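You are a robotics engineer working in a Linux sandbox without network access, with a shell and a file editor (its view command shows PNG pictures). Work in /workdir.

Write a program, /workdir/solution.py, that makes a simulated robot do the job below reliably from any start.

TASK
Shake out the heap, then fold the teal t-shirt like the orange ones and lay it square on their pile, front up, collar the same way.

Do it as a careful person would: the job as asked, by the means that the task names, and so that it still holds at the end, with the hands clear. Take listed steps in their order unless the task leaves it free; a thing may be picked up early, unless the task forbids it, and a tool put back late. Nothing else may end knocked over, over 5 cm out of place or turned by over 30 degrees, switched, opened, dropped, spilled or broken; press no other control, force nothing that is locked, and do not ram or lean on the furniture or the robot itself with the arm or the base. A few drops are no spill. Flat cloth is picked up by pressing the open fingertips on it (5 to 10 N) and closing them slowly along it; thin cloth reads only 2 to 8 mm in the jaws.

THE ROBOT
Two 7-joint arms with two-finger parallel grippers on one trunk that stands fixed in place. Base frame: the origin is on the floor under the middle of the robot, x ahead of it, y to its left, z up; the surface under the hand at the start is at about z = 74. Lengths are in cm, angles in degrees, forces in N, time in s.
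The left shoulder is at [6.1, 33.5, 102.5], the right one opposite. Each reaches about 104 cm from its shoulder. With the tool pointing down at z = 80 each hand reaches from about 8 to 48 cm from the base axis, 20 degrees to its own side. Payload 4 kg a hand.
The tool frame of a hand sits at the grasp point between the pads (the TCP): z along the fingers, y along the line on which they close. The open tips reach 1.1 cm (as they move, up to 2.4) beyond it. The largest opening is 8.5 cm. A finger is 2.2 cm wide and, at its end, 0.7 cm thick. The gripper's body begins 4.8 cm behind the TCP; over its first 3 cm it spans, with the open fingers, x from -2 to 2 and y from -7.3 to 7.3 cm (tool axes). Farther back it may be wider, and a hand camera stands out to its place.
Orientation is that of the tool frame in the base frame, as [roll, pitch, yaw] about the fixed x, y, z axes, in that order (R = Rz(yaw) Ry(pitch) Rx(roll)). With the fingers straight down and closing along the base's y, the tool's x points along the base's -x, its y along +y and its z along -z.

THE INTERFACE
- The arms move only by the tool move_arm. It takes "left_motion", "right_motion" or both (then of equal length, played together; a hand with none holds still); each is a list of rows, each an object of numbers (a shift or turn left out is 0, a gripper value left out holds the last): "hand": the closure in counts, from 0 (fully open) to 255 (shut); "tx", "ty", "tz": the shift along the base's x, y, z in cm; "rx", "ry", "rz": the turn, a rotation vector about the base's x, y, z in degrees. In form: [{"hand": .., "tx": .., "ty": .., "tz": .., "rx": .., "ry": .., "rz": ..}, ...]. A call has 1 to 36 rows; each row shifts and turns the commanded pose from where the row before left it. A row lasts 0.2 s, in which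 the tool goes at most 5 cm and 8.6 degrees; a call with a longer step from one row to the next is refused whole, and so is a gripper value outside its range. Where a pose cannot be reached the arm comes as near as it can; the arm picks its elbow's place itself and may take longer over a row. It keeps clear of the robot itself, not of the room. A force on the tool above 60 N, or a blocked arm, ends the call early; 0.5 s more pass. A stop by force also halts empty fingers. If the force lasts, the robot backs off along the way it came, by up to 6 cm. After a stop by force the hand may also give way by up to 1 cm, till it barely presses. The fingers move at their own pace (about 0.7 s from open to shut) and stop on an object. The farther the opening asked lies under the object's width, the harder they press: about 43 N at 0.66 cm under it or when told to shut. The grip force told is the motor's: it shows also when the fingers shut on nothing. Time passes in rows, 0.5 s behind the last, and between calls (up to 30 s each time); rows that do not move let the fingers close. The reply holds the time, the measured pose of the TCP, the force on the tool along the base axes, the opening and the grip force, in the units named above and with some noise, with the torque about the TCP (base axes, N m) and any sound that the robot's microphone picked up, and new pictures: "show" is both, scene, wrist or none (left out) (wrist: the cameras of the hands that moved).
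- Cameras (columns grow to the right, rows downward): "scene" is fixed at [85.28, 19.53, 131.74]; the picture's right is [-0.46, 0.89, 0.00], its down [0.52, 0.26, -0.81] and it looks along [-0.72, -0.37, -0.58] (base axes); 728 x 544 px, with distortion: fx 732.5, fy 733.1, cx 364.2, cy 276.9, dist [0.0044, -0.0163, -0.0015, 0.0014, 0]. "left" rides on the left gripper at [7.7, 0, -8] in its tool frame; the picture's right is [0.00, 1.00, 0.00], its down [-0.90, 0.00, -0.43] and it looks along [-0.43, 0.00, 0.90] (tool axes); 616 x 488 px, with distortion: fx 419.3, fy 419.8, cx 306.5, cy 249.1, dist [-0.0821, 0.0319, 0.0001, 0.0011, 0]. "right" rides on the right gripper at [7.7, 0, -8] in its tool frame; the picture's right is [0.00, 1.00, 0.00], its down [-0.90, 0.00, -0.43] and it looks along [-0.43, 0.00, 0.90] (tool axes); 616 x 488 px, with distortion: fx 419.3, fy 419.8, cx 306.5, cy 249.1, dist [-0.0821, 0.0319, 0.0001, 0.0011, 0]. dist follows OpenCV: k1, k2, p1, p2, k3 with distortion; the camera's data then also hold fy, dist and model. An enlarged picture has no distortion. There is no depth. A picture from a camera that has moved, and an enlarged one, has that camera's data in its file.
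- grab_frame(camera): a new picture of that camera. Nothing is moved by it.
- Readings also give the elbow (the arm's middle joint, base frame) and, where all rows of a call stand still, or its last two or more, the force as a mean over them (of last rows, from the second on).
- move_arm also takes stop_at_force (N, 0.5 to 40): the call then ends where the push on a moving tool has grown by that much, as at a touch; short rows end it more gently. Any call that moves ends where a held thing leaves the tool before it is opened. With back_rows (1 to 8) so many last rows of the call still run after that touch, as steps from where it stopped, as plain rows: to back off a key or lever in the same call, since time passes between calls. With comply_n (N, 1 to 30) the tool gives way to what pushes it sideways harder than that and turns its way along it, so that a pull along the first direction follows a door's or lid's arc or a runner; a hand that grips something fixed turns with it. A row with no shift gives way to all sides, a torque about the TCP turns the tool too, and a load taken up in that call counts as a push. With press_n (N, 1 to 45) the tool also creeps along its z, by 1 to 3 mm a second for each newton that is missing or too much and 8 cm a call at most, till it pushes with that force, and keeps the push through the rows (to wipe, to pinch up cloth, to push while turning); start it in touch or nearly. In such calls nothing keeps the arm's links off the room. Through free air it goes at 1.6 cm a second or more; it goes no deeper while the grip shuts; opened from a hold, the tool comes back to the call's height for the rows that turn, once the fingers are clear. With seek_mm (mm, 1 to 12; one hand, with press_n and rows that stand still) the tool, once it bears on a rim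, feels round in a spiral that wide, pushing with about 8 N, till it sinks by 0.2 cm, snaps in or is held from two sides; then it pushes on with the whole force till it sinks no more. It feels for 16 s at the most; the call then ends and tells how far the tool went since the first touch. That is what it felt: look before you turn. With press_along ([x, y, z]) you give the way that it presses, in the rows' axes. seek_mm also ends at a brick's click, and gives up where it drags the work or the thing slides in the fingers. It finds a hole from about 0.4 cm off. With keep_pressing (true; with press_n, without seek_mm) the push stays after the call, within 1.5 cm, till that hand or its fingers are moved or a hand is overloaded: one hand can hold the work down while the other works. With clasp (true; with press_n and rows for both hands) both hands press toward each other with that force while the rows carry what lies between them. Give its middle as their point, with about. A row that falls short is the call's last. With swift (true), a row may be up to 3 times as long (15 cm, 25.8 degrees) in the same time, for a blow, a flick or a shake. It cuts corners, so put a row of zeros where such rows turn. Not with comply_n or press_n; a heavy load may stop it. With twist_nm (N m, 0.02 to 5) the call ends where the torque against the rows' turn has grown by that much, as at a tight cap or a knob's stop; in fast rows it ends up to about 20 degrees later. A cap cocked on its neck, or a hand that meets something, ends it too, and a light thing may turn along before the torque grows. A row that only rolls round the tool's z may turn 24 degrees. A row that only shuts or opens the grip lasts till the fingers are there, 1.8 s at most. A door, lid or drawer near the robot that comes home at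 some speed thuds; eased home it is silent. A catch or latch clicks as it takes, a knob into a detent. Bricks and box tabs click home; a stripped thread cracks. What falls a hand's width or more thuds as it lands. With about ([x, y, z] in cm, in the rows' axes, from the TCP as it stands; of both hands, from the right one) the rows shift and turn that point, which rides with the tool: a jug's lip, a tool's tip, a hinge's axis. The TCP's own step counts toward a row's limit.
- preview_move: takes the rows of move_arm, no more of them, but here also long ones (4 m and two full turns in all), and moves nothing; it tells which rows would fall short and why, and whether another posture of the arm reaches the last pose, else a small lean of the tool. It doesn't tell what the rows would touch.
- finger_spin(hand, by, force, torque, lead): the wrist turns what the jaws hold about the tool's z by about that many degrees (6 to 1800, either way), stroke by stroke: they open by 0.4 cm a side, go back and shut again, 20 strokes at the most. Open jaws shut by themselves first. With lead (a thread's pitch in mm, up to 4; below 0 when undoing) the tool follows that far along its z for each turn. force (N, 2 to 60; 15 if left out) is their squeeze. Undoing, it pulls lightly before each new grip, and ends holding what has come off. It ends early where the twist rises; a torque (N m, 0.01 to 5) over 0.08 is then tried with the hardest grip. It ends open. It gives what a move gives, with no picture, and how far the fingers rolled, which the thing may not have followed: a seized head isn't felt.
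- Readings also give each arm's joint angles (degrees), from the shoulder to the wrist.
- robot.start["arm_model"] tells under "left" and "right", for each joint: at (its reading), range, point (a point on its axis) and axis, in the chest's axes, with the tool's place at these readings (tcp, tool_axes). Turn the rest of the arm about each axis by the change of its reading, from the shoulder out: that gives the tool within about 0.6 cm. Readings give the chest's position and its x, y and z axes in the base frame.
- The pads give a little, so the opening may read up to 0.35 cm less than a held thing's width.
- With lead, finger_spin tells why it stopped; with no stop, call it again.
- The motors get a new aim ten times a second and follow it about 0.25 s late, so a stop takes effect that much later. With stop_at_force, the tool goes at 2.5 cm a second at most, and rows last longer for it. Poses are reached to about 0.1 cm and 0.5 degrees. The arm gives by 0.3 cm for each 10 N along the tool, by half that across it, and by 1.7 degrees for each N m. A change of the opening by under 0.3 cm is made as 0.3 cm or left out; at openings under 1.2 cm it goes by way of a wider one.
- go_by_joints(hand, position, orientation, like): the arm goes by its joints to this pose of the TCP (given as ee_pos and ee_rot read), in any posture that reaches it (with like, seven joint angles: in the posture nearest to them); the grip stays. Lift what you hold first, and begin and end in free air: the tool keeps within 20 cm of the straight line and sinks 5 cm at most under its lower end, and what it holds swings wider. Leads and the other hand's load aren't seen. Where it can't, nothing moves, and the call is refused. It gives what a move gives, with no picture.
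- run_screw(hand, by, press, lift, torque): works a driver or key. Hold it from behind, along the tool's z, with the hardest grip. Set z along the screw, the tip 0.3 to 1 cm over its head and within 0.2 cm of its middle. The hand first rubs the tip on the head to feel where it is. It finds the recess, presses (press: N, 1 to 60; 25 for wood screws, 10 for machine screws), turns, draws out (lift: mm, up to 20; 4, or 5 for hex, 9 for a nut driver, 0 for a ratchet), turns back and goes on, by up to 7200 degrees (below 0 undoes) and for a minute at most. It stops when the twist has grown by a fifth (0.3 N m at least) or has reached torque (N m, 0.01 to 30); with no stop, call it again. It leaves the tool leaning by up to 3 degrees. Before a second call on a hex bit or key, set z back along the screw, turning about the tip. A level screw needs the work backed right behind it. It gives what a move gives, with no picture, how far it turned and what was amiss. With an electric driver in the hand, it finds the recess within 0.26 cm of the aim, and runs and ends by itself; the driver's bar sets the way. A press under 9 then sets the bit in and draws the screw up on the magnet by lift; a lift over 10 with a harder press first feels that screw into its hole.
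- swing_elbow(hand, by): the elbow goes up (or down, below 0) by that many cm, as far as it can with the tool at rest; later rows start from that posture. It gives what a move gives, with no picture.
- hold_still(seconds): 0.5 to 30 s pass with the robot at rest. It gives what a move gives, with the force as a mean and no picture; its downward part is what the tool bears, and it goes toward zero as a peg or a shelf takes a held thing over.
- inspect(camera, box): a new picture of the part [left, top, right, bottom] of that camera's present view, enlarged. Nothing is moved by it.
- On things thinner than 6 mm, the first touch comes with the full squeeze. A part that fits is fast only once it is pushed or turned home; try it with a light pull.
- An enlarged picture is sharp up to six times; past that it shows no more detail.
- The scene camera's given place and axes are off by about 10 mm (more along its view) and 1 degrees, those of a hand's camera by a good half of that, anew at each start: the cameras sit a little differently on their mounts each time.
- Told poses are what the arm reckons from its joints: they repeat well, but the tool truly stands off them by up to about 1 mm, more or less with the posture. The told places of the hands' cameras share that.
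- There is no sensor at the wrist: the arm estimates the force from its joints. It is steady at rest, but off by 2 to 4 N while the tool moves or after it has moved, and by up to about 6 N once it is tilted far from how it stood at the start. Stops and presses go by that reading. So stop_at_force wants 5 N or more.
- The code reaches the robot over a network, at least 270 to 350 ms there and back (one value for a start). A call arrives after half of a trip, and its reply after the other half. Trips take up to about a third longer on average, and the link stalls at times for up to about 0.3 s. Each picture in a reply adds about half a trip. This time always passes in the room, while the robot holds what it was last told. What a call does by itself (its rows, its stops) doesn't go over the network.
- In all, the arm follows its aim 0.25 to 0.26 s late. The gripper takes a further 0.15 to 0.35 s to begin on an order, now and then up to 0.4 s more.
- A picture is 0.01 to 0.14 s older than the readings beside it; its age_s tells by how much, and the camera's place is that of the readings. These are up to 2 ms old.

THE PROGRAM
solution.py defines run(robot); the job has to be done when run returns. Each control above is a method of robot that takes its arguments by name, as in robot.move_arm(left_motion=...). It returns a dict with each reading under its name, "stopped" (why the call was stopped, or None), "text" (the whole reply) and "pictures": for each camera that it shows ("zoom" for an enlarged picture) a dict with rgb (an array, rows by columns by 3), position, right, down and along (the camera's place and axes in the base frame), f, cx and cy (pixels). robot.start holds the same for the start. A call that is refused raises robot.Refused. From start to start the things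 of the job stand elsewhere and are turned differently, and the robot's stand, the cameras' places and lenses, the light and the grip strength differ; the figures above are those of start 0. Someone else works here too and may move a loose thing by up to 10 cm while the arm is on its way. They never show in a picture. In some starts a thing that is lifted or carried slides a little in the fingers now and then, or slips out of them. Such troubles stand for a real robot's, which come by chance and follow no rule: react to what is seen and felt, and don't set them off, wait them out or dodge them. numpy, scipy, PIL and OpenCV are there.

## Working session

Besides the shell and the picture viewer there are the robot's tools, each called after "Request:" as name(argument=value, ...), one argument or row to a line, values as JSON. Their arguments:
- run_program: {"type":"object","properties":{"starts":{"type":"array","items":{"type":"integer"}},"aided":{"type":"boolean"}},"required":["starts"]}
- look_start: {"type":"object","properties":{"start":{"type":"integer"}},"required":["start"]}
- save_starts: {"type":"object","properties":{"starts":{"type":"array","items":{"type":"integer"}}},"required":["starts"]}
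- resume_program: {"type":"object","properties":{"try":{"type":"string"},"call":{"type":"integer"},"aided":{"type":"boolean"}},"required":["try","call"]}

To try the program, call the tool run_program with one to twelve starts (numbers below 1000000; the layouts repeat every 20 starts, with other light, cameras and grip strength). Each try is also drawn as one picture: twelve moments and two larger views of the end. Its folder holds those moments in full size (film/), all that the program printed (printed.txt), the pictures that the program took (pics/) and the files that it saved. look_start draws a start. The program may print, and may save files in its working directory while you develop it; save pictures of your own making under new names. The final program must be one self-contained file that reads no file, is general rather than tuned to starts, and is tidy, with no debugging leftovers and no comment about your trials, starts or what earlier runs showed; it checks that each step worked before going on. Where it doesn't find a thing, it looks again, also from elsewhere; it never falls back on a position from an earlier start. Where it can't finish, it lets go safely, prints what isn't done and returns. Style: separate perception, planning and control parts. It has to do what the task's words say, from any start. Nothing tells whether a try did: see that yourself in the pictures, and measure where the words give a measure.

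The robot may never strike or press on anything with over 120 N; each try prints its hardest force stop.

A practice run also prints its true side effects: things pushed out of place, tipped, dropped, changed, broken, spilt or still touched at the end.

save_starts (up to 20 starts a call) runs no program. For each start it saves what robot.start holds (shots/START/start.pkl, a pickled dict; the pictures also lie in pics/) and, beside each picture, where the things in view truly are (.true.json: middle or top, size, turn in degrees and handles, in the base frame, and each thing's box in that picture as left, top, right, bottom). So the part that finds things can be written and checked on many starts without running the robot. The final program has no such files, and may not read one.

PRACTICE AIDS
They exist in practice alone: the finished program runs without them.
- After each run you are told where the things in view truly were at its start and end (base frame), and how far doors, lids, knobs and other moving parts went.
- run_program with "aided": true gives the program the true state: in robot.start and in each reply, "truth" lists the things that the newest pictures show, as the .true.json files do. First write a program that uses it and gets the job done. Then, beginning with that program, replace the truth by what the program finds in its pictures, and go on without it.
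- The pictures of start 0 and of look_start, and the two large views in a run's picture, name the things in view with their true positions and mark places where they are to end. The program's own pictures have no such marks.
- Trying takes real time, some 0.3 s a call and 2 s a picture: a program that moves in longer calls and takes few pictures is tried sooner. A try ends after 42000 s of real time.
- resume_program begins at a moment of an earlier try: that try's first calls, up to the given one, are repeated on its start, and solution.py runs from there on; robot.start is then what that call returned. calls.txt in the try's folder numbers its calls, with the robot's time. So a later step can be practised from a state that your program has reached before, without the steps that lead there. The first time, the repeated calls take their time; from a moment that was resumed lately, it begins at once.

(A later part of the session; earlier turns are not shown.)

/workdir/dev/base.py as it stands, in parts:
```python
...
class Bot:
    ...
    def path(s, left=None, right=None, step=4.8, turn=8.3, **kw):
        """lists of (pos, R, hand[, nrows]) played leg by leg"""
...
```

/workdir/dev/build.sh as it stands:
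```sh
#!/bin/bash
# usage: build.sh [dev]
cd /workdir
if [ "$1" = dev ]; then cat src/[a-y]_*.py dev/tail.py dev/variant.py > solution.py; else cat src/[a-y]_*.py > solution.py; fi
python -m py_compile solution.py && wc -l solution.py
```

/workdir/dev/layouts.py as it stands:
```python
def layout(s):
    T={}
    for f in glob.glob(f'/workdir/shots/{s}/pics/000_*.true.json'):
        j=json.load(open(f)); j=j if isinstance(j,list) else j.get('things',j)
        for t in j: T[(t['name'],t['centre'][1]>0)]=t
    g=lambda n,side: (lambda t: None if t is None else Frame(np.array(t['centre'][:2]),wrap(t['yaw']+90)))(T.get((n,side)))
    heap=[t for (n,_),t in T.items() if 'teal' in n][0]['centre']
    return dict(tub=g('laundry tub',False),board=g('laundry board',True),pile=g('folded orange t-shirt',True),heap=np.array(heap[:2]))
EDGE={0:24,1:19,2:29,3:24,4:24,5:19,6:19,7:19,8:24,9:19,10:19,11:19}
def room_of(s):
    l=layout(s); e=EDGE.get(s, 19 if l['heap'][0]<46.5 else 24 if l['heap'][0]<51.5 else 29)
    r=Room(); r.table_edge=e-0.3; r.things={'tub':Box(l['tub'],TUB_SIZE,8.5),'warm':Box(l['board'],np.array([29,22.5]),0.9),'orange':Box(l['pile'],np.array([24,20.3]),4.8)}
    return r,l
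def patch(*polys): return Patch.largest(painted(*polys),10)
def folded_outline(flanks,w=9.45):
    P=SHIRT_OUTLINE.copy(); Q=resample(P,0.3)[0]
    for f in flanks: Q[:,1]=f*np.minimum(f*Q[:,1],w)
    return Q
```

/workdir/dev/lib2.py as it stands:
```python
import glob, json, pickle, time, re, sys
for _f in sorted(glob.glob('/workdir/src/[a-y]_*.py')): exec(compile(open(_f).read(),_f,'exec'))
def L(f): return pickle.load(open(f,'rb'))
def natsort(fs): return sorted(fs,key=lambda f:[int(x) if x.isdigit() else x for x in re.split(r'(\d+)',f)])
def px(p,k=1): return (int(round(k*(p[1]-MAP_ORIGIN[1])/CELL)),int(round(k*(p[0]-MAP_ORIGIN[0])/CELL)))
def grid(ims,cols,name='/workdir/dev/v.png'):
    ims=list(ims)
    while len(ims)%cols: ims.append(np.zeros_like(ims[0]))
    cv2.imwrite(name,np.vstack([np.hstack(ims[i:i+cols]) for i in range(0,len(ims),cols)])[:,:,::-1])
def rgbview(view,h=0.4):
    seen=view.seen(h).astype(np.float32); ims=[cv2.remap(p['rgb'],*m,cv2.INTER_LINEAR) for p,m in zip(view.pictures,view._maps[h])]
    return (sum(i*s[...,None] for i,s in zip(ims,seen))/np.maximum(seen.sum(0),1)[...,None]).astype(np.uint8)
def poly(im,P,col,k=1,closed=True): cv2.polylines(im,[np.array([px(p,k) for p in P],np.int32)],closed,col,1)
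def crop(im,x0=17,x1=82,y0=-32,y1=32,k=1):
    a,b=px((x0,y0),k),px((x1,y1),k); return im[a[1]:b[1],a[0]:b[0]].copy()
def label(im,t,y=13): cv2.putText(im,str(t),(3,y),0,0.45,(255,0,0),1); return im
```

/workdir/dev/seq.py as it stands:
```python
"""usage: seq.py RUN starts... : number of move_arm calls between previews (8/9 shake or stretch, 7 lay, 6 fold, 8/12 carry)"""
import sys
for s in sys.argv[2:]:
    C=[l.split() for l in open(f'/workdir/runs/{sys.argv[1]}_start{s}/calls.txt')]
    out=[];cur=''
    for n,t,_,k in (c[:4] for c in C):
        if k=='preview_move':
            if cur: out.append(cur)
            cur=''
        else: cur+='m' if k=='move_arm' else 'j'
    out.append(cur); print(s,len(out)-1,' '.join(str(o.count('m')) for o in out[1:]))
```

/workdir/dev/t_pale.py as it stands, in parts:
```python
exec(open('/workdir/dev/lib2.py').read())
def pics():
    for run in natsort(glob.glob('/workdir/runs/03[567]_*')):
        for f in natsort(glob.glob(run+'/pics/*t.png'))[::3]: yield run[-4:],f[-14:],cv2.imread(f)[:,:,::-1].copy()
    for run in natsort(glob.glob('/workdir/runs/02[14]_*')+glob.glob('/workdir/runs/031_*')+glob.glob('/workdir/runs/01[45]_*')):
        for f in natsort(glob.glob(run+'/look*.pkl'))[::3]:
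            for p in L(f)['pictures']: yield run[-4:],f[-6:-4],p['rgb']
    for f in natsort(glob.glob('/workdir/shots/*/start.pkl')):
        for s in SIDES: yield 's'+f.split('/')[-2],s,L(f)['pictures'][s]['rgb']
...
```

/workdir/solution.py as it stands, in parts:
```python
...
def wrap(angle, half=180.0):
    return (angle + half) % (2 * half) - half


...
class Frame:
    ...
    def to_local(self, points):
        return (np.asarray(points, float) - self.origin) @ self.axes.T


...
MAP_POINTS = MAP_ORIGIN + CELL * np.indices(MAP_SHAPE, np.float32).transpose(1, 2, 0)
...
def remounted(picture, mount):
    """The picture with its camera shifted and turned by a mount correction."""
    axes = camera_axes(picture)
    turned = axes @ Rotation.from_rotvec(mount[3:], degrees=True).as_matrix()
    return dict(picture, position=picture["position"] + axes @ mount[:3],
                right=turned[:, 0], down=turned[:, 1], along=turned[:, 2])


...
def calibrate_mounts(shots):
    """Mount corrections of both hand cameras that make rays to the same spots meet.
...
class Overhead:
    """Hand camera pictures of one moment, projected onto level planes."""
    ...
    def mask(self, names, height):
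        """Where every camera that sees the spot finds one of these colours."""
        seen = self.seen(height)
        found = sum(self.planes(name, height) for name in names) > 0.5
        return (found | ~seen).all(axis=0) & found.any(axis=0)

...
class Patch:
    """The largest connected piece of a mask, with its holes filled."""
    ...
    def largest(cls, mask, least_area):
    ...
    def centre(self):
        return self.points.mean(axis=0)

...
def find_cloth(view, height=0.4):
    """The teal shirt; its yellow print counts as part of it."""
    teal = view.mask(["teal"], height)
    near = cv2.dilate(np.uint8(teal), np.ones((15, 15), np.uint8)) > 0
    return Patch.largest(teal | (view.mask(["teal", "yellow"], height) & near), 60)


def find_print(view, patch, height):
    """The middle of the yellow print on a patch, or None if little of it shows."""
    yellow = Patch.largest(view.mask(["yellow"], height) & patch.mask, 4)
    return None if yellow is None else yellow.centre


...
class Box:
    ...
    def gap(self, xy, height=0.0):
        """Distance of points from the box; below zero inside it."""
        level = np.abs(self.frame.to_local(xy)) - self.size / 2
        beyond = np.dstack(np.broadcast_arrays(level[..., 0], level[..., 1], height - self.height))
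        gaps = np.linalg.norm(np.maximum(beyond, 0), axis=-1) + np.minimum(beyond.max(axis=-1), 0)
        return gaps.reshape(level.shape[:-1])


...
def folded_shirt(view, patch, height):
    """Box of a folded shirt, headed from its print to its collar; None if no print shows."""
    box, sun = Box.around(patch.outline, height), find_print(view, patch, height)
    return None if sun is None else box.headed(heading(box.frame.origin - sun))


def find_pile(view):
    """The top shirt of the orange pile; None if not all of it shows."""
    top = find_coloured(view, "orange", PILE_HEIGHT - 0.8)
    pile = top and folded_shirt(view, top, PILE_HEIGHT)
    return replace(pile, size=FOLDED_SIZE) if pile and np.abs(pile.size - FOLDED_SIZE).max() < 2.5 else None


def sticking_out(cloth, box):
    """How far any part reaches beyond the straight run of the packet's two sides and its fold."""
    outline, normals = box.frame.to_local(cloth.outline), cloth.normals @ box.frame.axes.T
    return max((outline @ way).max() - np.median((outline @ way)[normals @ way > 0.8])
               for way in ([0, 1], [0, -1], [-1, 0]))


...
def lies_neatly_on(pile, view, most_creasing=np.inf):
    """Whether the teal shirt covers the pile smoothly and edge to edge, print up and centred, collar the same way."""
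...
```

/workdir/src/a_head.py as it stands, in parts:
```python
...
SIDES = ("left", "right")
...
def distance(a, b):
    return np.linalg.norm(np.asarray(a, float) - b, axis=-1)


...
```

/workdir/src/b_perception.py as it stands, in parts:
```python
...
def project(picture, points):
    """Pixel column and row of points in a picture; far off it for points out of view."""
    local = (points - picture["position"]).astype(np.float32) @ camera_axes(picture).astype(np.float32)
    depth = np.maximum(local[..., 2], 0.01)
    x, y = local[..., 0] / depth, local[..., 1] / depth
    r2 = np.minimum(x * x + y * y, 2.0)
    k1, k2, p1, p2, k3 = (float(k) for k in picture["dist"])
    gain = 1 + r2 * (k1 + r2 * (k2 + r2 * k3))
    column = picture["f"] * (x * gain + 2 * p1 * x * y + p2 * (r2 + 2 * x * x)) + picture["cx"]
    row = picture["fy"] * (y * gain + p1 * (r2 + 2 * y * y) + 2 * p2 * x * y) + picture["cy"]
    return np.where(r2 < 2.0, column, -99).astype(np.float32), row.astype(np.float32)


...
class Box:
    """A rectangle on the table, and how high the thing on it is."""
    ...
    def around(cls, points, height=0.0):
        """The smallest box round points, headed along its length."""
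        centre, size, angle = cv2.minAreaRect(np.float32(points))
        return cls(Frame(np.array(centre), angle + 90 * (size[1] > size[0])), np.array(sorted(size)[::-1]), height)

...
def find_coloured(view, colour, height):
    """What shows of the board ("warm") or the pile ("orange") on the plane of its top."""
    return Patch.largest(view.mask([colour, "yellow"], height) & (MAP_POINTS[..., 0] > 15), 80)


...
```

View /workdir/dev/v.png

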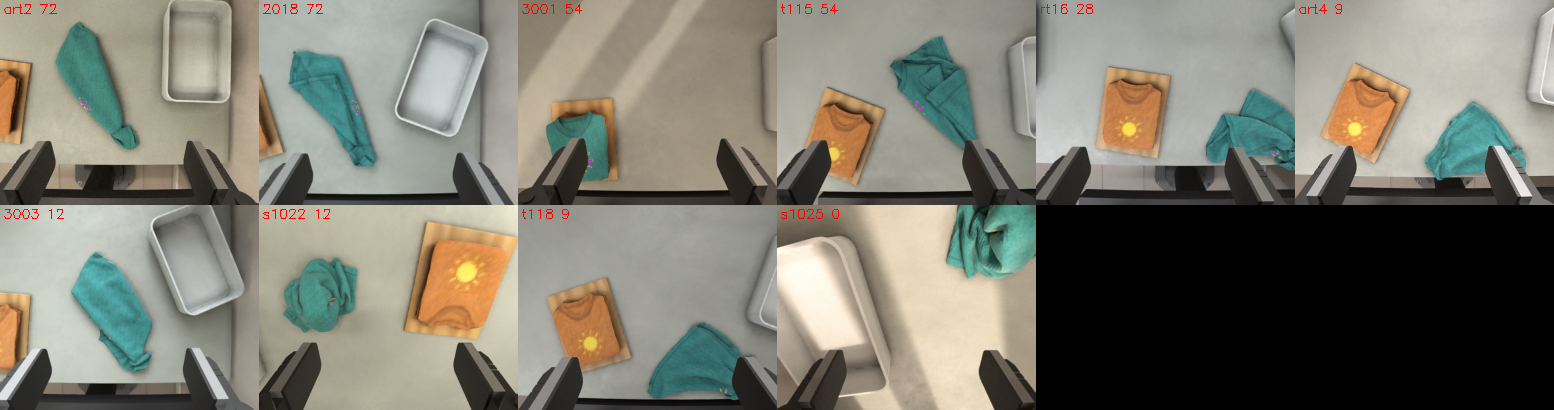

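```bash
cd /workdir && ls runs/037_start3001/pics | grep png | head -24 | tr '\n' ' '; cat > dev/t_replay.py <<'EOF'
import sys,glob,json,pickle,re
exec(open(sys.argv[1]).read())
run='/workdir/runs/037_start3001/pics/'
def load(n):
    f=run+n; j=json.load(open(f[:-4]+'.json')); p={k:(np.array(v,float) if isinstance(v,list) else v) for k,v in j.items()}
    p['rgb']=cv2.imread(f)[:,:,::-1].copy(); return p
import os
ns=[n for n in sorted(os.listdir(run)) if n.endswith('t.png') and int(n[:3])<12]
shots=[(n[4:-4],load(n)) for n in ns]; m=calibrate_mounts(shots); print(ns,{k:v.round(2) for k,v in m.items()})
V=lambda n:Overhead([remounted(load(n+'_left.png'),m['left'])])
for a,b in (('109','122'),('217','229'),('334','346'),('434','445')):
    pile=find_pile(V(a)); v=V(b); h=6.8; c=find_cloth(v,h); sh=folded_shirt(v,c,h)
    if not sh or not pile: print(b,'none',bool(sh),bool(pile)); continue
    o=pile.frame.to_local(c.outline); sun=find_print(v,c,h); over=np.r_[o.max(0),-o.min(0)]-np.tile(pile.size/2,2)
    un=Patch.largest(v.mask(["orange"],4.0)&(sh.gap(MAP_POINTS)>2.5),0.1)
    print(b,lies_neatly_on(pile,v),(sh.size-pile.size).round(1),over.round(1),'turn',round(wrap(sh.frame.angle-pile.frame.angle),1),'fill',round(c.area/sh.size.prod(),2),'sun',sh.frame.to_local(sun).round(2),'stick',round(sticking_out(c,sh),2),'uncov',un and (round(un.area,1),un.centre.round()))
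EOF
dev/build.sh; python dev/t_replay.py dev/final_v2.py; python dev/t_replay.py solution.py
```

```text
000_left.png 000_right.png 000_scene.png 005_left.png 005_right.png 006_left.png 006_right.png 008_left.png 008_right.png 009_left.png 009_right.png 011_left.png 011_right.png 014_left.png 014_right.png 027_left.png 027_right.png 042_left.png 042_right.png 055_left.png 055_right.png 067_left.png 067_right.png 077_left.png 1525 solution.py
['000_left.png', '000_right.png', '005_left.png', '005_right.png', '006_left.png', '006_right.png', '008_left.png', '008_right.png', '009_left.png', '009_right.png', '011_left.png', '011_right.png'] {'left': array([-0.38,  0.27,  0.21,  0.22, -0.23,  0.5 ]), 'right': array([ 0.78,  0.72, -0.26,  0.88, -0.26,  0.29])}
122 False [-0.9  0.7] [-1.2  0.6  0.5 -0.1] turn -4.2 fill 0.89 sun [-3.71 -1.54] stick 1.21 uncov None
229 none False True
346 none False True
445 none False True
['000_left.png', '000_right.png', '005_left.png', '005_right.png', '006_left.png', '006_right.png', '008_left.png', '008_right.png', '009_left.png', '009_right.png', '011_left.png', '011_right.png'] {'left': array([-0.38,  0.27,  0.21,  0.22, -0.23,  0.5 ]), 'right': array([ 0.78,  0.72, -0.26,  0.88, -0.26,  0.29])}
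122 False [-0.9  0.7] [-1.2  0.6  0.5 -0.1] turn -4.2 fill 0.89 sun [-3.72 -1.32] stick 1.21 uncov None
229 True [-0.4 -0.6] [-0.6 -0.1  0.2 -0.4] turn -1.7 fill 0.92 sun [-3.79 -0.96] stick 0.52 uncov None
346 True [-0.8  0.3] [-0.7  0.4 -0.   0.1] turn 4.6 fill 0.89 sun [-4.19  0.3 ] stick 0.74 uncov None
445 True [-0.3  1.3] [-0.9  1.3  0.8  0.4] turn 6.2 fill 0.88 sun [-3.61  0.51] stick 0.95 uncov None
```

```bash
cd /workdir && cat > dev/t_ang.py <<'EOF'
exec(open('/workdir/dev/lib2.py').read())
import os
def steady(patch,a):
    th=np.degrees(np.arctan2(patch.normals[:,1],patch.normals[:,0]))
    for _ in range(3):
        d=wrap(th-a,45); a=a+np.average(d,weights=np.exp(-(d/15)**2))
    return a
def load(f):
    j=json.load(open(f[:-4]+'.json')); p={k:(np.array(v,float) if isinstance(v,list) else v) for k,v in j.items()}
    p['rgb']=cv2.imread(f)[:,:,::-1].copy(); return p
TRUE={0:-8,1:5,2:-7,3:-3,4:-25,10:-1,11:-4,12:20,13:5,14:-12,15:-20,16:-7,17:-4,18:19,19:-4}
R=[]
for run in natsort(glob.glob('/workdir/runs/03[567]_*')):
    fs=natsort(glob.glob(run+'/pics/*t.png'))
    if len(fs)<14: continue
    m=calibrate_mounts([(f.split('_')[-1][:-4],load(f)) for f in fs[:12]])
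    ls=[f for f in fs if f.endswith('left.png')]; single=lambda f: not os.path.exists(f.replace('left','right'))
    V=lambda f:Overhead([remounted(load(f.replace('left',s)),m[s]) for s in SIDES if os.path.exists(f.replace('left',s))])
    for i,f in enumerate(ls):
        if i<8 or i+1>=len(ls) or load(f)['position'][1]<24 or load(ls[i-1])['position'][1]>24: continue
        vp=V(f); pile=find_pile(vp)
        nxt=[g for g in ls[i+1:i+3] if load(g)['position'][1]>24]
        if not pile or not nxt: continue
        top=find_coloured(vp,'orange',4.0); c=find_cloth(V(ls[i-1]),1.2); b=Box.around(c.outline); v=V(nxt[0]); e=find_cloth(v,6.8)
        if not e or distance(e.centre,pile.frame.origin)>8: continue
        t=TRUE[int(run[-4:])%20]
        r=[pile.frame.angle-t,steady(top,pile.frame.angle)-t,b.frame.angle-steady(c,b.frame.angle),wrap(Box.around(e.outline).frame.angle-t,45),steady(e,t)-t]; R.append(r)
        print(run[-4:],f[-12:-9],'pile err rect %.1f steady %.1f | packet rect-steady %.1f | final rect %.1f steady %.1f'%tuple(r))
R=np.array(R); print(R.mean(0).round(1),R.std(0).round(1)); print(np.corrcoef(R.T).round(2)); pred=R[:,4]-(R[:,0]-R[:,1])+R[:,2]; print('if steady',pred.mean().round(1),pred.std().round(1))
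EOF
python dev/t_ang.py
```

```text
2010 123 pile err rect -0.4 steady -0.2 | packet rect-steady 2.2 | final rect 1.0 steady 1.7
2011 137 pile err rect -0.7 steady 0.3 | packet rect-steady -2.4 | final rect 4.0 steady 1.9
2011 266 pile err rect 1.1 steady 0.8 | packet rect-steady -1.3 | final rect 2.3 steady 2.3
2012 144 pile err rect 0.2 steady -0.3 | packet rect-steady -0.6 | final rect -3.3 steady 0.4
2012 249 pile err rect -0.9 steady -0.6 | packet rect-steady -0.1 | final rect -2.3 steady -1.0
2013 134 pile err rect 0.7 steady 0.2 | packet rect-steady 0.7 | final rect 3.6 steady 3.3
2014 111 pile err rect -0.3 steady -0.6 | packet rect-steady -1.8 | final rect 0.7 steady 0.7
2015 100 pile err rect -0.4 steady -0.3 | packet rect-steady -1.2 | final rect -4.0 steady -2.3
2015 207 pile err rect -0.5 steady -0.4 | packet rect-steady 0.1 | final rect -1.8 steady -1.6
2016 185 pile err rect 0.1 steady -0.6 | packet rect-steady -2.1 | final rect 2.6 steady 2.3
2017 145 pile err rect -0.6 steady 0.1 | packet rect-steady -1.3 | final rect 2.9 steady 2.9
2018 154 pile err rect -0.1 steady -0.4 | packet rect-steady -0.4 | final rect 3.8 steady 4.2
2019 106 pile err rect 0.5 steady 0.2 | packet rect-steady 0.3 | final rect 1.7 steady 1.2
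3000 132 pile err rect 0.9 steady -0.0 | packet rect-steady -0.2 | final rect 2.3 steady 1.9
3001 109 pile err rect -0.8 steady -0.9 | packet rect-steady -1.6 | final rect -5.0 steady -0.9
3001 217 pile err rect -0.1 steady -0.4 | packet rect-steady 0.0 | final rect -1.8 steady 0.1
3001 334 pile err rect -0.1 steady -0.4 | packet rect-steady 0.6 | final rect 4.5 steady 1.8
3001 434 pile err rect -0.5 steady 0.2 | packet rect-steady 0.4 | final rect 5.8 steady 1.9
3002 146 pile err rect 0.7 steady 0.2 | packet rect-steady -0.5 | final rect 5.9 steady 2.7
3003 153 pile err rect -0.1 steady -0.2 | packet rect-steady -1.5 | final rect 3.0 steady 0.9
3004 125 pile err rect -0.2 steady 0.1 | packet rect-steady -1.6 | final rect -0.6 steady 0.5
[-0.1 -0.2 -0.6  1.2  1.2] [0.6 0.4 1.1 3.1 1.6]
[[1.   0.55 0.13 0.37 0.46]
 [0.55 1.   0.02 0.55 0.48]
 [0.13 0.02 1.   0.12 0.11]
 [0.37 0.55 0.12 1.   0.84]
 [0.46 0.48 0.11 0.84 1.  ]]
if steady 0.5 2.0
```

```bash
cd /workdir && dev/build.sh && cp solution.py dev/final_v3.py && diff dev/final_v2.py solution.py; awk 'length>121{print FILENAME": "FNR": "length}' solution.py; python dev/flow.py 1 0 | tail -1; md5sum solution.py
```

```text
1525 solution.py
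219c219
<         glaring = (picture["rgb"][..., :2].min(axis=2) > 235) & (g > 1.27 * b)
---
>         washed_out = (picture["rgb"][..., :2].min(axis=2) > 235) | (g > 0.94 * r) & (r > 0.88 * g) & (g > 150)
222c222
<             "yellow": (g > 0.78 * r) & (g > 1.75 * b) & (r > 0.85 * g) & (g > 80) | glaring,
---
>             "yellow": (g > 0.78 * r) & (g > 1.75 * b) & (r > 0.85 * g) & (g > 80) | washed_out & (g > 1.27 * b),
SUMMARY 1 0 ['out', 'stretch', 'open@102', 'open@18', 'flank', 'flank', 'half', 'pile']
da0be20cedf12b6f65e7e983466fa9eb  solution.py
```

Request:
run_program(
  starts=[3001,3005,3006,3007,3008,3009],
)

```text
start 3001: the program ran to its end; ended at 333 s after 97 calls; force stops 0; side effects: none; picture: runs/038_start3001/film.png
truly, at the start (base frame, cm): teal t-shirt middle [43.5, 1.3, 77.4], its own corners (two of the hem, then the upper outer ends) [[44.2, 5.7, 74.1], [46.2, 0.7, 74.2], [44.4, -10.3, 74.1], [37.7, 5.3, 74.1]], the middle of its top edge [43.4, -1.6, 79.7], 19% lying open; folded orange t-shirt middle [36.2, 37.1, 78.0], turned -85.0 degrees; folded orange t-shirt middle [36.7, 37.8, 75.9], turned -88.0 degrees; laundry board middle [36.7, 37.6, 74.4], turned -87.0 degrees; laundry tub middle [56.7, -35.9, 78.2], turned -88.0 degrees
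truly, at the end (base frame, cm): teal t-shirt middle [34.4, 37.6, 80.3], its own corners (two of the hem, then the upper outer ends) [[43.2, 42.8, 80.9], [45.2, 34.4, 79.7], [38.7, 33.6, 80.2], [35.6, 42.5, 80.0]], the middle of its top edge [45.1, 38.8, 79.4], 26% lying open; folded orange t-shirt middle [36.1, 37.1, 78.0], turned -85.0 degrees; folded orange t-shirt middle [36.7, 37.8, 75.9], turned -88.0 degrees; laundry board middle [36.7, 37.6, 74.4], turned -87.0 degrees

start 3005: the program ran to its end; ended at 329 s after 98 calls; force stops 0; side effects: none; picture: runs/038_start3005/film.png
truly, at the start (base frame, cm): teal t-shirt middle [43.2, -0.9, 77.2], its own corners (two of the hem, then the upper outer ends) [[51.1, -0.4, 74.1], [43.9, -1.3, 74.1], [38.3, 8.9, 74.1], [48.7, -8.6, 74.1]], the middle of its top edge [34.8, 1.3, 74.5], 21% lying open; folded orange t-shirt middle [41.7, 37.3, 78.0], turned -71.0 degrees; laundry tub middle [62.4, -35.1, 78.2], turned -78.0 degrees; folded orange t-shirt middle [42.0, 38.1, 75.9], turned -74.0 degrees; laundry board middle [42.1, 37.9, 74.4], turned -72.0 degrees
truly, at the end (base frame, cm): teal t-shirt middle [39.8, 37.6, 80.4], its own corners (two of the hem, then the upper outer ends) [[46.0, 42.9, 80.3], [48.8, 35.8, 80.3], [42.6, 38.3, 79.5], [40.5, 42.7, 80.8]], the middle of its top edge [50.8, 41.8, 79.2], 28% lying open; folded orange t-shirt middle [41.7, 37.3, 78.0], turned -71.0 degrees; folded orange t-shirt middle [42.0, 38.1, 75.9], turned -74.0 degrees; laundry board middle [42.1, 37.9, 74.4], turned -72.0 degrees

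start 3006: the program ran to its end; ended at 358 s after 104 calls; force stops 0; side effects: none; picture: runs/038_start3006/film.png
truly, at the start (base frame, cm): teal t-shirt middle [43.5, -8.7, 77.4], its own corners (two of the hem, then the upper outer ends) [[44.2, -4.3, 74.1], [46.2, -9.3, 74.2], [44.5, -20.2, 74.1], [37.7, -4.7, 74.1]], the middle of its top edge [43.4, -11.6, 79.7], 19% lying open; folded orange t-shirt middle [35.9, 25.8, 78.0], turned -92.0 degrees; folded orange t-shirt middle [36.5, 26.4, 75.9], turned -95.0 degrees; laundry board middle [36.4, 26.3, 74.4], turned -94.0 degrees; laundry tub middle [57.0, -45.3, 78.2], turned -80.0 degrees
truly, at the end (base frame, cm): teal t-shirt middle [34.7, 26.2, 80.3], its own corners (two of the hem, then the upper outer ends) [[44.1, 31.2, 79.9], [42.9, 21.0, 80.1], [38.3, 25.4, 79.5], [37.5, 28.8, 79.5]], the middle of its top edge [46.2, 25.2, 79.2], 30% lying open; folded orange t-shirt middle [35.8, 25.8, 78.0], turned -92.0 degrees; folded orange t-shirt middle [36.4, 26.4, 75.9], turned -95.0 degrees; laundry board middle [36.4, 26.3, 74.4], turned -94.0 degrees

start 3007: the program ran to its end; ended at 329 s after 99 calls; force stops 0; side effects: none; picture: runs/038_start3007/film.png
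truly, at the start (base frame, cm): teal t-shirt middle [43.8, 0.9, 77.2], its own corners (two of the hem, then the upper outer ends) [[35.9, 0.5, 74.1], [43.1, 1.3, 74.1], [48.7, -8.9, 74.1], [38.3, 8.6, 74.1]], the middle of its top edge [52.2, -1.3, 74.5], 21% lying open; laundry tub middle [61.2, -33.3, 78.2], turned -96.0 degrees; folded orange t-shirt middle [36.0, 37.2, 78.0], turned -83.0 degrees; folded orange t-shirt middle [36.5, 37.9, 75.9], turned -85.0 degrees; laundry board middle [36.5, 37.7, 74.4], turned -84.0 degrees
truly, at the end (base frame, cm): teal t-shirt middle [34.8, 37.6, 80.4], its own corners (two of the hem, then the upper outer ends) [[42.0, 42.7, 80.5], [44.6, 34.4, 79.7], [38.7, 33.4, 80.1], [36.3, 40.2, 80.2]], the middle of its top edge [46.1, 38.9, 79.2], 28% lying open; folded orange t-shirt middle [36.0, 37.2, 78.0], turned -83.0 degrees; folded orange t-shirt middle [36.5, 37.9, 75.9], turned -85.0 degrees; laundry board middle [36.5, 37.7, 74.4], turned -84.0 degrees

start 3008: the program ran to its end; ended at 1457 s after 445 calls; force stops 0; side effects: none; picture: runs/038_start3008/film.png
truly, at the start (base frame, cm): teal t-shirt middle [48.2, -0.9, 77.2], its own corners (two of the hem, then the upper outer ends) [[56.1, -0.4, 74.1], [48.9, -1.3, 74.1], [43.3, 8.9, 74.1], [53.7, -8.6, 74.1]], the middle of its top edge [39.8, 1.3, 74.5], 21% lying open; laundry tub middle [61.4, -33.1, 78.2], turned -99.0 degrees; folded orange t-shirt middle [47.0, 36.2, 78.0], turned -90.0 degrees; folded orange t-shirt middle [47.5, 36.8, 75.9], turned -93.0 degrees; laundry board middle [47.5, 36.7, 74.4], turned -91.0 degrees
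truly, at the end (base frame, cm): teal t-shirt middle [44.9, 36.0, 80.3], its own corners (two of the hem, then the upper outer ends) [[54.1, 39.4, 79.6], [52.3, 29.4, 80.7], [48.1, 34.6, 79.6], [48.0, 42.3, 80.2]], the middle of its top edge [56.6, 34.0, 79.2], 28% lying open; folded orange t-shirt middle [46.8, 36.1, 78.0], turned -90.0 degrees; folded orange t-shirt middle [47.5, 36.8, 75.9], turned -93.0 degrees; laundry board middle [47.5, 36.7, 74.4], turned -91.0 degrees

start 3009: the program ran to its end; ended at 470 s after 143 calls; force stops 0; side effects: none; picture: runs/038_start3009/film.png
truly, at the start (base frame, cm): teal t-shirt middle [43.5, 1.3, 77.4], its own corners (two of the hem, then the upper outer ends) [[44.2, 5.7, 74.1], [46.2, 0.7, 74.2], [44.4, -10.3, 74.1], [37.7, 5.3, 74.1]], the middle of its top edge [43.4, -1.6, 79.7], 19% lying open; folded orange t-shirt middle [43.4, 36.6, 78.0], turned -83.0 degrees; folded orange t-shirt middle [43.9, 37.3, 75.9], turned -86.0 degrees; laundry board middle [43.9, 37.1, 74.4], turned -85.0 degrees; laundry tub middle [61.9, -32.2, 78.2], turned -91.0 degrees
truly, at the end (base frame, cm): teal t-shirt middle [42.3, 36.1, 80.5], its own corners (two of the hem, then the upper outer ends) [[50.0, 41.5, 80.9], [50.6, 34.9, 80.0], [43.4, 32.3, 80.7], [46.1, 33.5, 81.1]], the middle of its top edge [53.7, 36.7, 79.2], 27% lying open; folded orange t-shirt middle [43.4, 36.6, 78.0], turned -83.0 degrees; folded orange t-shirt middle [43.9, 37.3, 75.9], turned -86.0 degrees; laundry board middle [43.9, 37.1, 74.4], turned -85.0 degrees
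```

```bash
cd /workdir && python dev/measure.py 038 3001 3005 3006 3007 3008 3009; python dev/seq.py 038 3001 3005 3006 3007 3008 3009; tail -n 20 runs/038_start*/printed.txt
```

```text
3001 123_left.png True size [-0.8 -0.4] edges(collar,left,fold,right) [-1.2  0.3  0.5 -0.7] turn 1.8 fill 0.91 sun 0.1 stick 0.9 crease 0.016
3001 127_left.png True size [-0.9 -0.3] edges(collar,left,fold,right) [-1.2  0.3  0.5 -0.7] turn 2.2 fill 0.91 sun 0.2 stick 0.9 crease 0.017
3005 127_left.png True size [-0.5 -0.1] edges(collar,left,fold,right) [-0.5  0.7  0.3 -0.7] turn 1.9 fill 0.91 sun 0.1 stick 0.8 crease 0.011
3005 131_left.png True size [-0.5 -0.1] edges(collar,left,fold,right) [-0.6  0.8  0.4 -0.7] turn 2.3 fill 0.91 sun -0.0 stick 0.8 crease 0.013
3006 131_left.png True size [-0.   1.2] edges(collar,left,fold,right) [-0.2  0.7  0.3  0.5] turn 1.0 fill 0.91 sun -0.3 stick 0.5 crease 0.01
3006 136_left.png True size [-0.1  1.3] edges(collar,left,fold,right) [-0.2  0.9  0.2  0.5] turn 1.0 fill 0.91 sun -0.4 stick 0.7 crease 0.009
3007 126_left.png True size [-0.2  1. ] edges(collar,left,fold,right) [-0.2  1.3  0.5  0.2] turn 2.6 fill 0.92 sun -0.8 stick 0.7 crease 0.02
3007 130_left.png True size [-0.1  0.9] edges(collar,left,fold,right) [-0.   1.2  0.6  0.2] turn 3.6 fill 0.92 sun -0.5 stick 0.5 crease 0.022
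3008 137_left.png False size [-0.8  0.3] edges(collar,left,fold,right) [-0.8  1.2  0.7 -0.7] turn 5.8 fill 0.89 sun 0.2 stick 1.4 crease 0.015
3008 242_left.png True size [-0.7  0.7] edges(collar,left,fold,right) [-0.6  0.7 -0.1 -0. ] turn 0.0 fill 0.89 sun 0.3 stick 0.8 crease 0.024
3008 247_left.png True size [-0.7  0.7] edges(collar,left,fold,right) [-0.6  0.7 -0.1 -0. ] turn 0.0 fill 0.89 sun 0.3 stick 0.8 crease 0.027
3008 348_left.png True size [0.  0.8] edges(collar,left,fold,right) [-0.2  0.7  0.3  0.2] turn -1.5 fill 0.89 sun -1.0 stick 1.3 crease 0.021
3008 500_left.png True size [-0.2 -0.7] edges(collar,left,fold,right) [-0.6 -0.5  0.5  0.6] turn -4.4 fill 0.93 sun -0.4 stick 0.4 crease 0.016
3008 504_left.png True size [-0.2 -0.8] edges(collar,left,fold,right) [-0.6 -0.5  0.5  0.4] turn -4.2 fill 0.92 sun -0.6 stick 0.5 crease 0.016
3009 177_left.png True size [-0.8 -1.4] edges(collar,left,fold,right) [-0.3 -0.9 -0.3 -0.6] turn -1.6 fill 0.91 sun -1.0 stick 0.7 crease 0.012
3009 182_left.png True size [-1.1 -1.4] edges(collar,left,fold,right) [-0.5 -0.9 -0.3 -0.5] turn -1.6 fill 0.92 sun -0.9 stick 0.6 crease 0.013
3001 9 9 8 7 7 7 6 6 7 12
3005 9 9 8 8 8 7 6 6 7 12
3006 10 9 8 7 7 7 7 6 6 7 12
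3007 9 9 8 10 7 7 6 6 7 12
3008 45 9 8 8 8 7 7 6 6 7 8 9 8 8 8 7 7 6 6 7 12 9 8 8 8 7 7 6 6 7 8 9 8 8 8 9 8 8 8 7 7 7 6 6 7 12
3009 13 9 8 8 8 8 8 10 7 7 6 6 7 12
==> runs/038_start3001/printed.txt <==

==> runs/038_start3005/printed.txt <==

==> runs/038_start3006/printed.txt <==

==> runs/038_start3007/printed.txt <==

==> runs/038_start3008/printed.txt <==

==> runs/038_start3009/printed.txt <==
```

View /workdir/dev/v2.png

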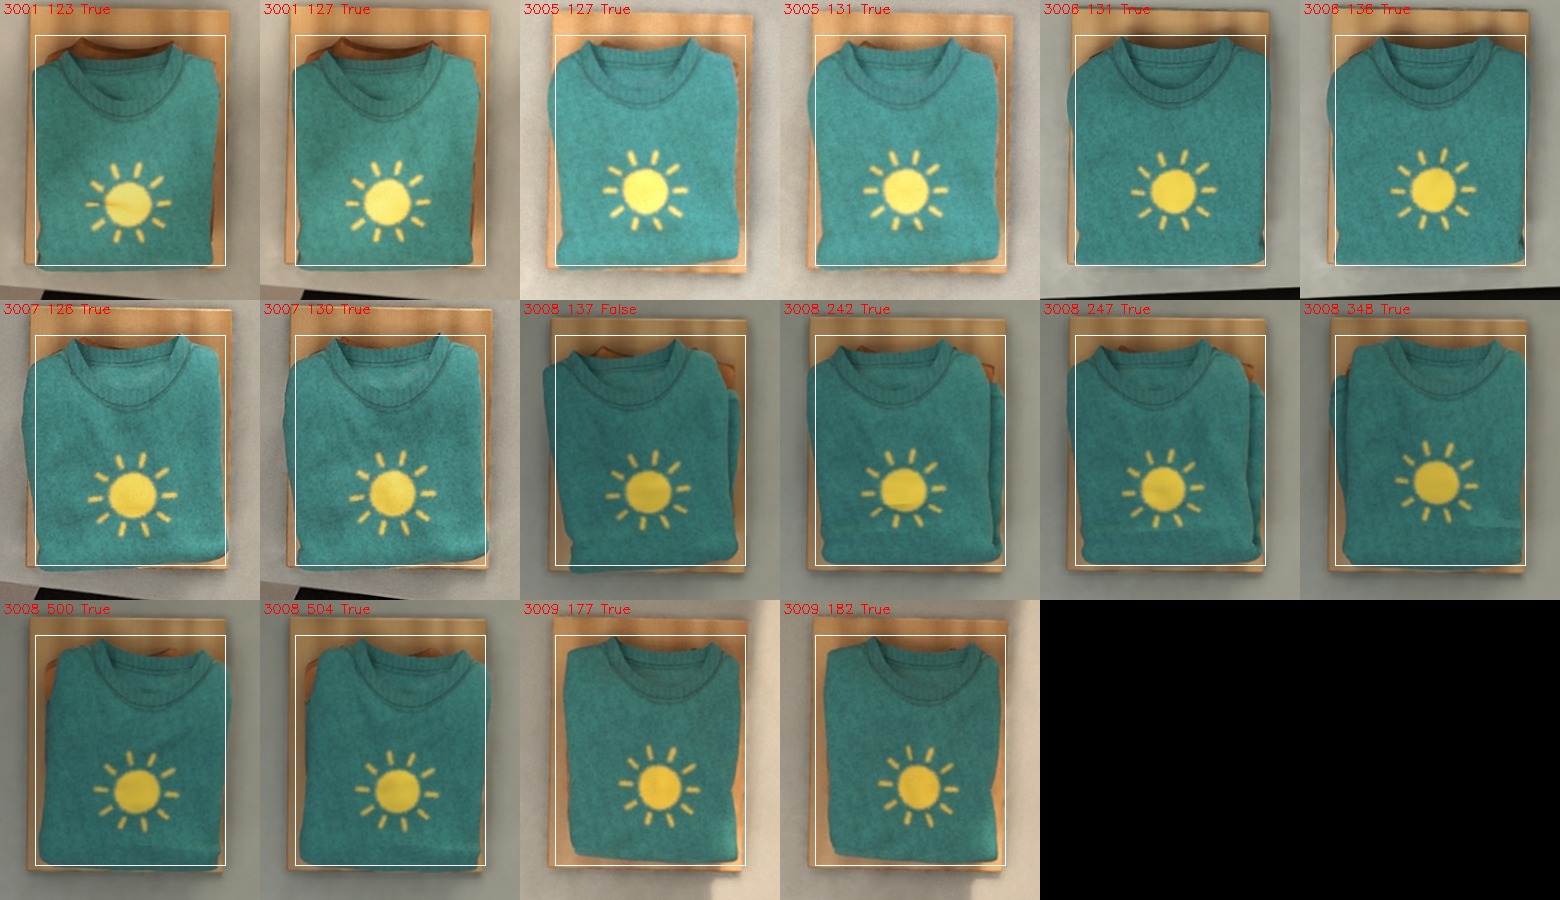

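```bash
cd /workdir && md5sum solution.py dev/final_v3.py
```

```text
da0be20cedf12b6f65e7e983466fa9eb  solution.py
da0be20cedf12b6f65e7e983466fa9eb  dev/final_v3.py
```

Request:
run_program(
  starts=[4002,4003,4011,4012,4015],
)

```text
start 4002: the program ran to its end; ended at 328 s after 96 calls; force stops 0; side effects: none; picture: runs/039_start4002/film.png
truly, at the start (base frame, cm): teal t-shirt middle [53.8, -4.1, 77.2], its own corners (two of the hem, then the upper outer ends) [[45.9, -4.5, 74.1], [53.1, -3.7, 74.1], [58.7, -13.9, 74.1], [48.3, 3.6, 74.1]], the middle of its top edge [62.2, -6.3, 74.5], 21% lying open; laundry tub middle [67.3, -38.4, 78.2], turned -91.0 degrees; folded orange t-shirt middle [51.0, 30.9, 78.0], turned -97.0 degrees; folded orange t-shirt middle [51.6, 31.4, 75.9], turned -99.0 degrees; laundry board middle [51.5, 31.3, 74.4], turned -98.0 degrees
truly, at the end (base frame, cm): teal t-shirt middle [50.1, 31.5, 80.3], its own corners (two of the hem, then the upper outer ends) [[58.6, 37.3, 80.7], [57.4, 26.2, 79.8], [53.2, 30.4, 79.6], [54.5, 33.8, 80.3]], the middle of its top edge [61.7, 28.4, 79.2], 30% lying open; folded orange t-shirt middle [50.9, 30.9, 78.0], turned -97.0 degrees; folded orange t-shirt middle [51.6, 31.4, 75.9], turned -99.0 degrees; laundry board middle [51.5, 31.3, 74.4], turned -98.0 degrees

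start 4003: the program ran to its end; ended at 1034 s after 318 calls; force stops 0; side effects: none; picture: runs/039_start4003/film.png
truly, at the start (base frame, cm): teal t-shirt middle [48.8, -4.1, 77.2], its own corners (two of the hem, then the upper outer ends) [[40.9, -4.5, 74.1], [48.1, -3.7, 74.1], [53.7, -13.9, 74.1], [43.3, 3.6, 74.1]], the middle of its top edge [57.2, -6.3, 74.5], 21% lying open; folded orange t-shirt middle [41.2, 30.6, 78.0], turned -93.0 degrees; folded orange t-shirt middle [41.8, 31.2, 75.9], turned -96.0 degrees; laundry board middle [41.8, 31.1, 74.4], turned -95.0 degrees; laundry tub middle [66.2, -37.6, 78.2], turned -68.0 degrees
truly, at the end (base frame, cm): teal t-shirt middle [40.3, 31.0, 80.4], its own corners (two of the hem, then the upper outer ends) [[49.8, 34.8, 80.4], [49.1, 27.0, 80.1], [42.9, 27.6, 80.8], [40.7, 33.2, 79.7]], the middle of its top edge [51.3, 30.6, 79.2], 27% lying open; folded orange t-shirt middle [41.1, 30.8, 78.0], turned -93.0 degrees; folded orange t-shirt middle [41.8, 31.3, 75.9], turned -96.0 degrees; laundry board middle [41.8, 31.1, 74.4], turned -95.0 degrees

start 4011: the program ran to its end; ended at 804 s after 239 calls; force stops 0; side effects: none; picture: runs/039_start4011/film.png
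truly, at the start (base frame, cm): teal t-shirt middle [43.5, -1.3, 77.4], its own corners (two of the hem, then the upper outer ends) [[42.8, -5.7, 74.1], [40.8, -0.7, 74.2], [42.6, 10.3, 74.1], [49.3, -5.3, 74.1]], the middle of its top edge [43.6, 1.6, 79.7], 18% lying open; folded orange t-shirt middle [37.7, 36.9, 78.0], turned -94.0 degrees; folded orange t-shirt middle [38.3, 37.5, 75.9], turned -96.0 degrees; laundry board middle [38.3, 37.3, 74.4], turned -95.0 degrees; laundry tub middle [57.3, -32.9, 78.2], turned -110.0 degrees
truly, at the end (base frame, cm): teal t-shirt middle [35.9, 36.6, 80.3], its own corners (two of the hem, then the upper outer ends) [[45.6, 39.3, 80.2], [44.6, 33.4, 80.8], [38.7, 31.9, 80.0], [36.8, 37.3, 79.8]], the middle of its top edge [46.5, 33.4, 79.3], 28% lying open; folded orange t-shirt middle [37.7, 36.9, 78.0], turned -94.0 degrees; folded orange t-shirt middle [38.3, 37.5, 75.9], turned -96.0 degrees; laundry board middle [38.3, 37.3, 74.4], turned -95.0 degrees

start 4012: the program ran to its end; ended at 343 s after 101 calls; force stops 0; side effects: none; picture: runs/039_start4012/film.png
truly, at the start (base frame, cm): teal t-shirt middle [43.5, 1.3, 77.4], its own corners (two of the hem, then the upper outer ends) [[44.2, 5.7, 74.1], [46.2, 0.7, 74.2], [44.5, -10.2, 74.1], [37.7, 5.3, 74.1]], the middle of its top edge [43.4, -1.6, 79.7], 19% lying open; folded orange t-shirt middle [45.0, 36.3, 78.0], turned -70.0 degrees; folded orange t-shirt middle [45.3, 37.1, 75.9], turned -73.0 degrees; laundry board middle [45.3, 36.9, 74.4], turned -71.0 degrees; laundry tub middle [63.2, -31.3, 78.2], turned -82.0 degrees
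truly, at the end (base frame, cm): teal t-shirt middle [44.0, 36.2, 80.4], its own corners (two of the hem, then the upper outer ends) [[50.4, 42.7, 79.6], [51.4, 33.9, 80.6], [47.4, 35.8, 79.9], [43.6, 41.5, 80.6]], the middle of its top edge [55.2, 39.9, 79.2], 29% lying open; folded orange t-shirt middle [45.0, 36.3, 78.0], turned -70.0 degrees; folded orange t-shirt middle [45.3, 37.1, 75.9], turned -73.0 degrees; laundry board middle [45.3, 36.9, 74.4], turned -71.0 degrees

start 4015: the program ran to its end; ended at 334 s after 94 calls; force stops 0; side effects: none; picture: runs/039_start4015/film.png
truly, at the start (base frame, cm): teal t-shirt middle [43.5, -1.3, 77.4], its own corners (two of the hem, then the upper outer ends) [[42.8, -5.7, 74.1], [40.8, -0.7, 74.2], [42.6, 10.3, 74.1], [49.3, -5.3, 74.1]], the middle of its top edge [43.6, 1.6, 79.7], 18% lying open; laundry tub middle [55.8, -33.9, 78.2], turned -85.0 degrees; folded orange t-shirt middle [38.1, 36.7, 78.0], turned -110.0 degrees; folded orange t-shirt middle [38.8, 37.1, 75.9], turned -113.0 degrees; laundry board middle [38.7, 37.0, 74.4], turned -111.0 degrees
truly, at the end (base frame, cm): teal t-shirt middle [36.9, 37.4, 80.3], its own corners (two of the hem, then the upper outer ends) [[47.8, 38.9, 79.8], [42.6, 30.0, 79.9], [40.2, 34.3, 79.6], [37.7, 36.2, 80.8]], the middle of its top edge [48.0, 34.9, 79.2], 29% lying open; folded orange t-shirt middle [38.0, 36.7, 78.0], turned -110.0 degrees; folded orange t-shirt middle [38.8, 37.1, 75.9], turned -113.0 degrees; laundry board middle [38.7, 37.0, 74.4], turned -111.0 degrees
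```

```bash
cd /workdir && python dev/measure.py 039 4002 4003 4011 4012 4015; python dev/seq.py 039 4002 4003 4011 4012 4015; tail -n 20 runs/039_start*/printed.txt
```

```text
4002 123_left.png True size [0.  0.9] edges(collar,left,fold,right) [ 0.1  0.7 -0.   0.2] turn -0.2 fill 0.91 sun -0.9 stick 1.1 crease 0.017
4002 127_left.png True size [0.2 0.9] edges(collar,left,fold,right) [0.1 0.7 0.  0.3] turn 0.8 fill 0.91 sun -0.8 stick 1.0 crease 0.019
4003 220_left.png True size [-0.   0.6] edges(collar,left,fold,right) [-0.6  0.6  0.8 -0.1] turn 1.7 fill 0.9 sun 0.3 stick 0.6 crease 0.027
4003 224_left.png True size [0.3 0.4] edges(collar,left,fold,right) [-0.4  0.5  0.8 -0.2] turn 0.9 fill 0.9 sun 0.2 stick 0.5 crease 0.027
4003 368_left.png True size [-1.1 -0.9] edges(collar,left,fold,right) [-0.8 -0.2 -0.2 -0.6] turn 2.3 fill 0.91 sun 0.1 stick 0.7 crease 0.026
4003 372_left.png True size [-1.2 -0.9] edges(collar,left,fold,right) [-0.8 -0.2 -0.3 -0.6] turn 2.3 fill 0.92 sun 0.1 stick 0.7 crease 0.026
4011 282_left.png True size [-0.6  0.7] edges(collar,left,fold,right) [-1.2 -0.5  0.7  1.6] turn -2.1 fill 0.91 sun -0.7 stick 0.8 crease 0.014
4011 287_left.png True size [-0.6  0.7] edges(collar,left,fold,right) [-1.2 -0.7  0.7  1.6] turn -2.0 fill 0.91 sun -0.7 stick 0.8 crease 0.014
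4012 128_left.png True size [-0.1  0. ] edges(collar,left,fold,right) [ 0.1 -0.1 -0.1  0.1] turn -0.8 fill 0.93 sun 0.0 stick 0.5 crease 0.021
4012 133_left.png True size [-0.1 -0. ] edges(collar,left,fold,right) [ 0.  -0.2 -0.1  0.2] turn -0.2 fill 0.92 sun 0.1 stick 0.6 crease 0.023
4015 122_left.png True size [-0.1  0.8] edges(collar,left,fold,right) [-0.1  1.   0.1  0.3] turn 4.3 fill 0.9 sun 0.6 stick 0.4 crease 0.014
4015 126_left.png True size [-0.3  0.7] edges(collar,left,fold,right) [-0.2  1.   0.1  0.4] turn 5.0 fill 0.91 sun 0.6 stick 0.4 crease 0.014
4002 9 9 8 7 7 7 6 6 7 12
4003 31 9 8 9 8 9 8 9 8 8 8 7 7 7 6 6 7 12 9 8 8 8 8 8 7 7 7 7 6 6 7 12
4011 24 9 8 9 8 8 8 7 8 8 7 7 7 7 7 8 8 9 8 7 7 6 6 7 12
4012 9 9 8 10 7 7 6 6 7 12
4015 9 9 8 7 7 7 6 6 7 12
==> runs/039_start4002/printed.txt <==

==> runs/039_start4003/printed.txt <==

==> runs/039_start4011/printed.txt <==

==> runs/039_start4012/printed.txt <==

==> runs/039_start4015/printed.txt <==
```

View /workdir/dev/v2.png

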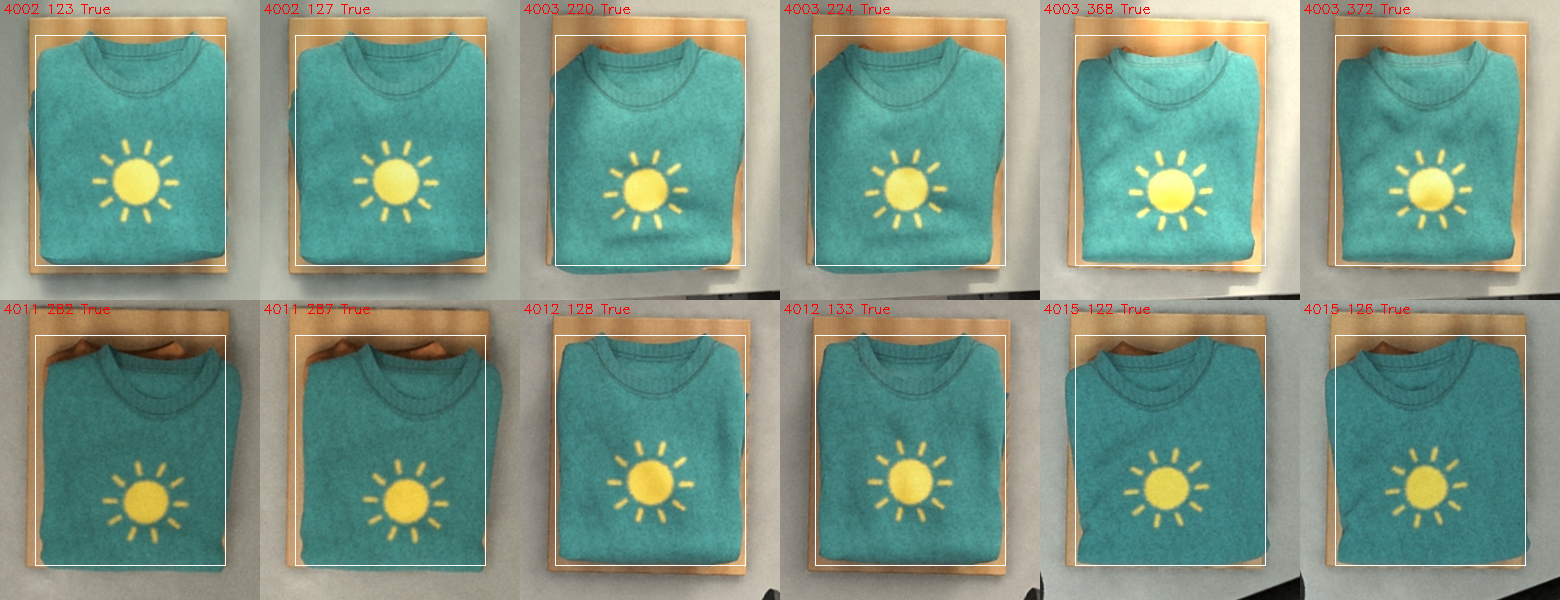

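```bash
cd /workdir && md5sum solution.py dev/final_v3.py runs/039_start4015/solution.py runs/038_start3005/solution.py; python -m py_compile solution.py && grep -nE "open\(|pickle|imwrite|truth|[^_]print\(|sleep" solution.py
```

```text
da0be20cedf12b6f65e7e983466fa9eb  solution.py
da0be20cedf12b6f65e7e983466fa9eb  dev/final_v3.py
da0be20cedf12b6f65e7e983466fa9eb  runs/039_start4015/solution.py
da0be20cedf12b6f65e7e983466fa9eb  runs/038_start3005/solution.py
964:def footprint(outline, pinches):
991:    return roomiest(room, footprint(SHIRT_OUTLINE, pinches), np.arange(-12, 21, 4.0))
997:    return roomiest(room, footprint(outline, [(on_top_edge(15 * flank), 180) for flank in FLANKS]), (80, 90, 100))
1026:    place = roomiest(room, footprint(trail, [((0, 0), 180), ((length, 0), 0)]), (30, 40, 50))
1043:    place = roomiest(room, footprint(shape, [((0, half), 90), ((0, -half), -90), *later]), (-20, -10, 0, 10, 20))
1052:def lay_open(hold, place, flip):
1390:            print(f"{plan.handling.name}: {trouble}")
1439:        return (lay_open(*way) for way in ways if way[0])
1525:        print(f"Not done: {reason}")
```

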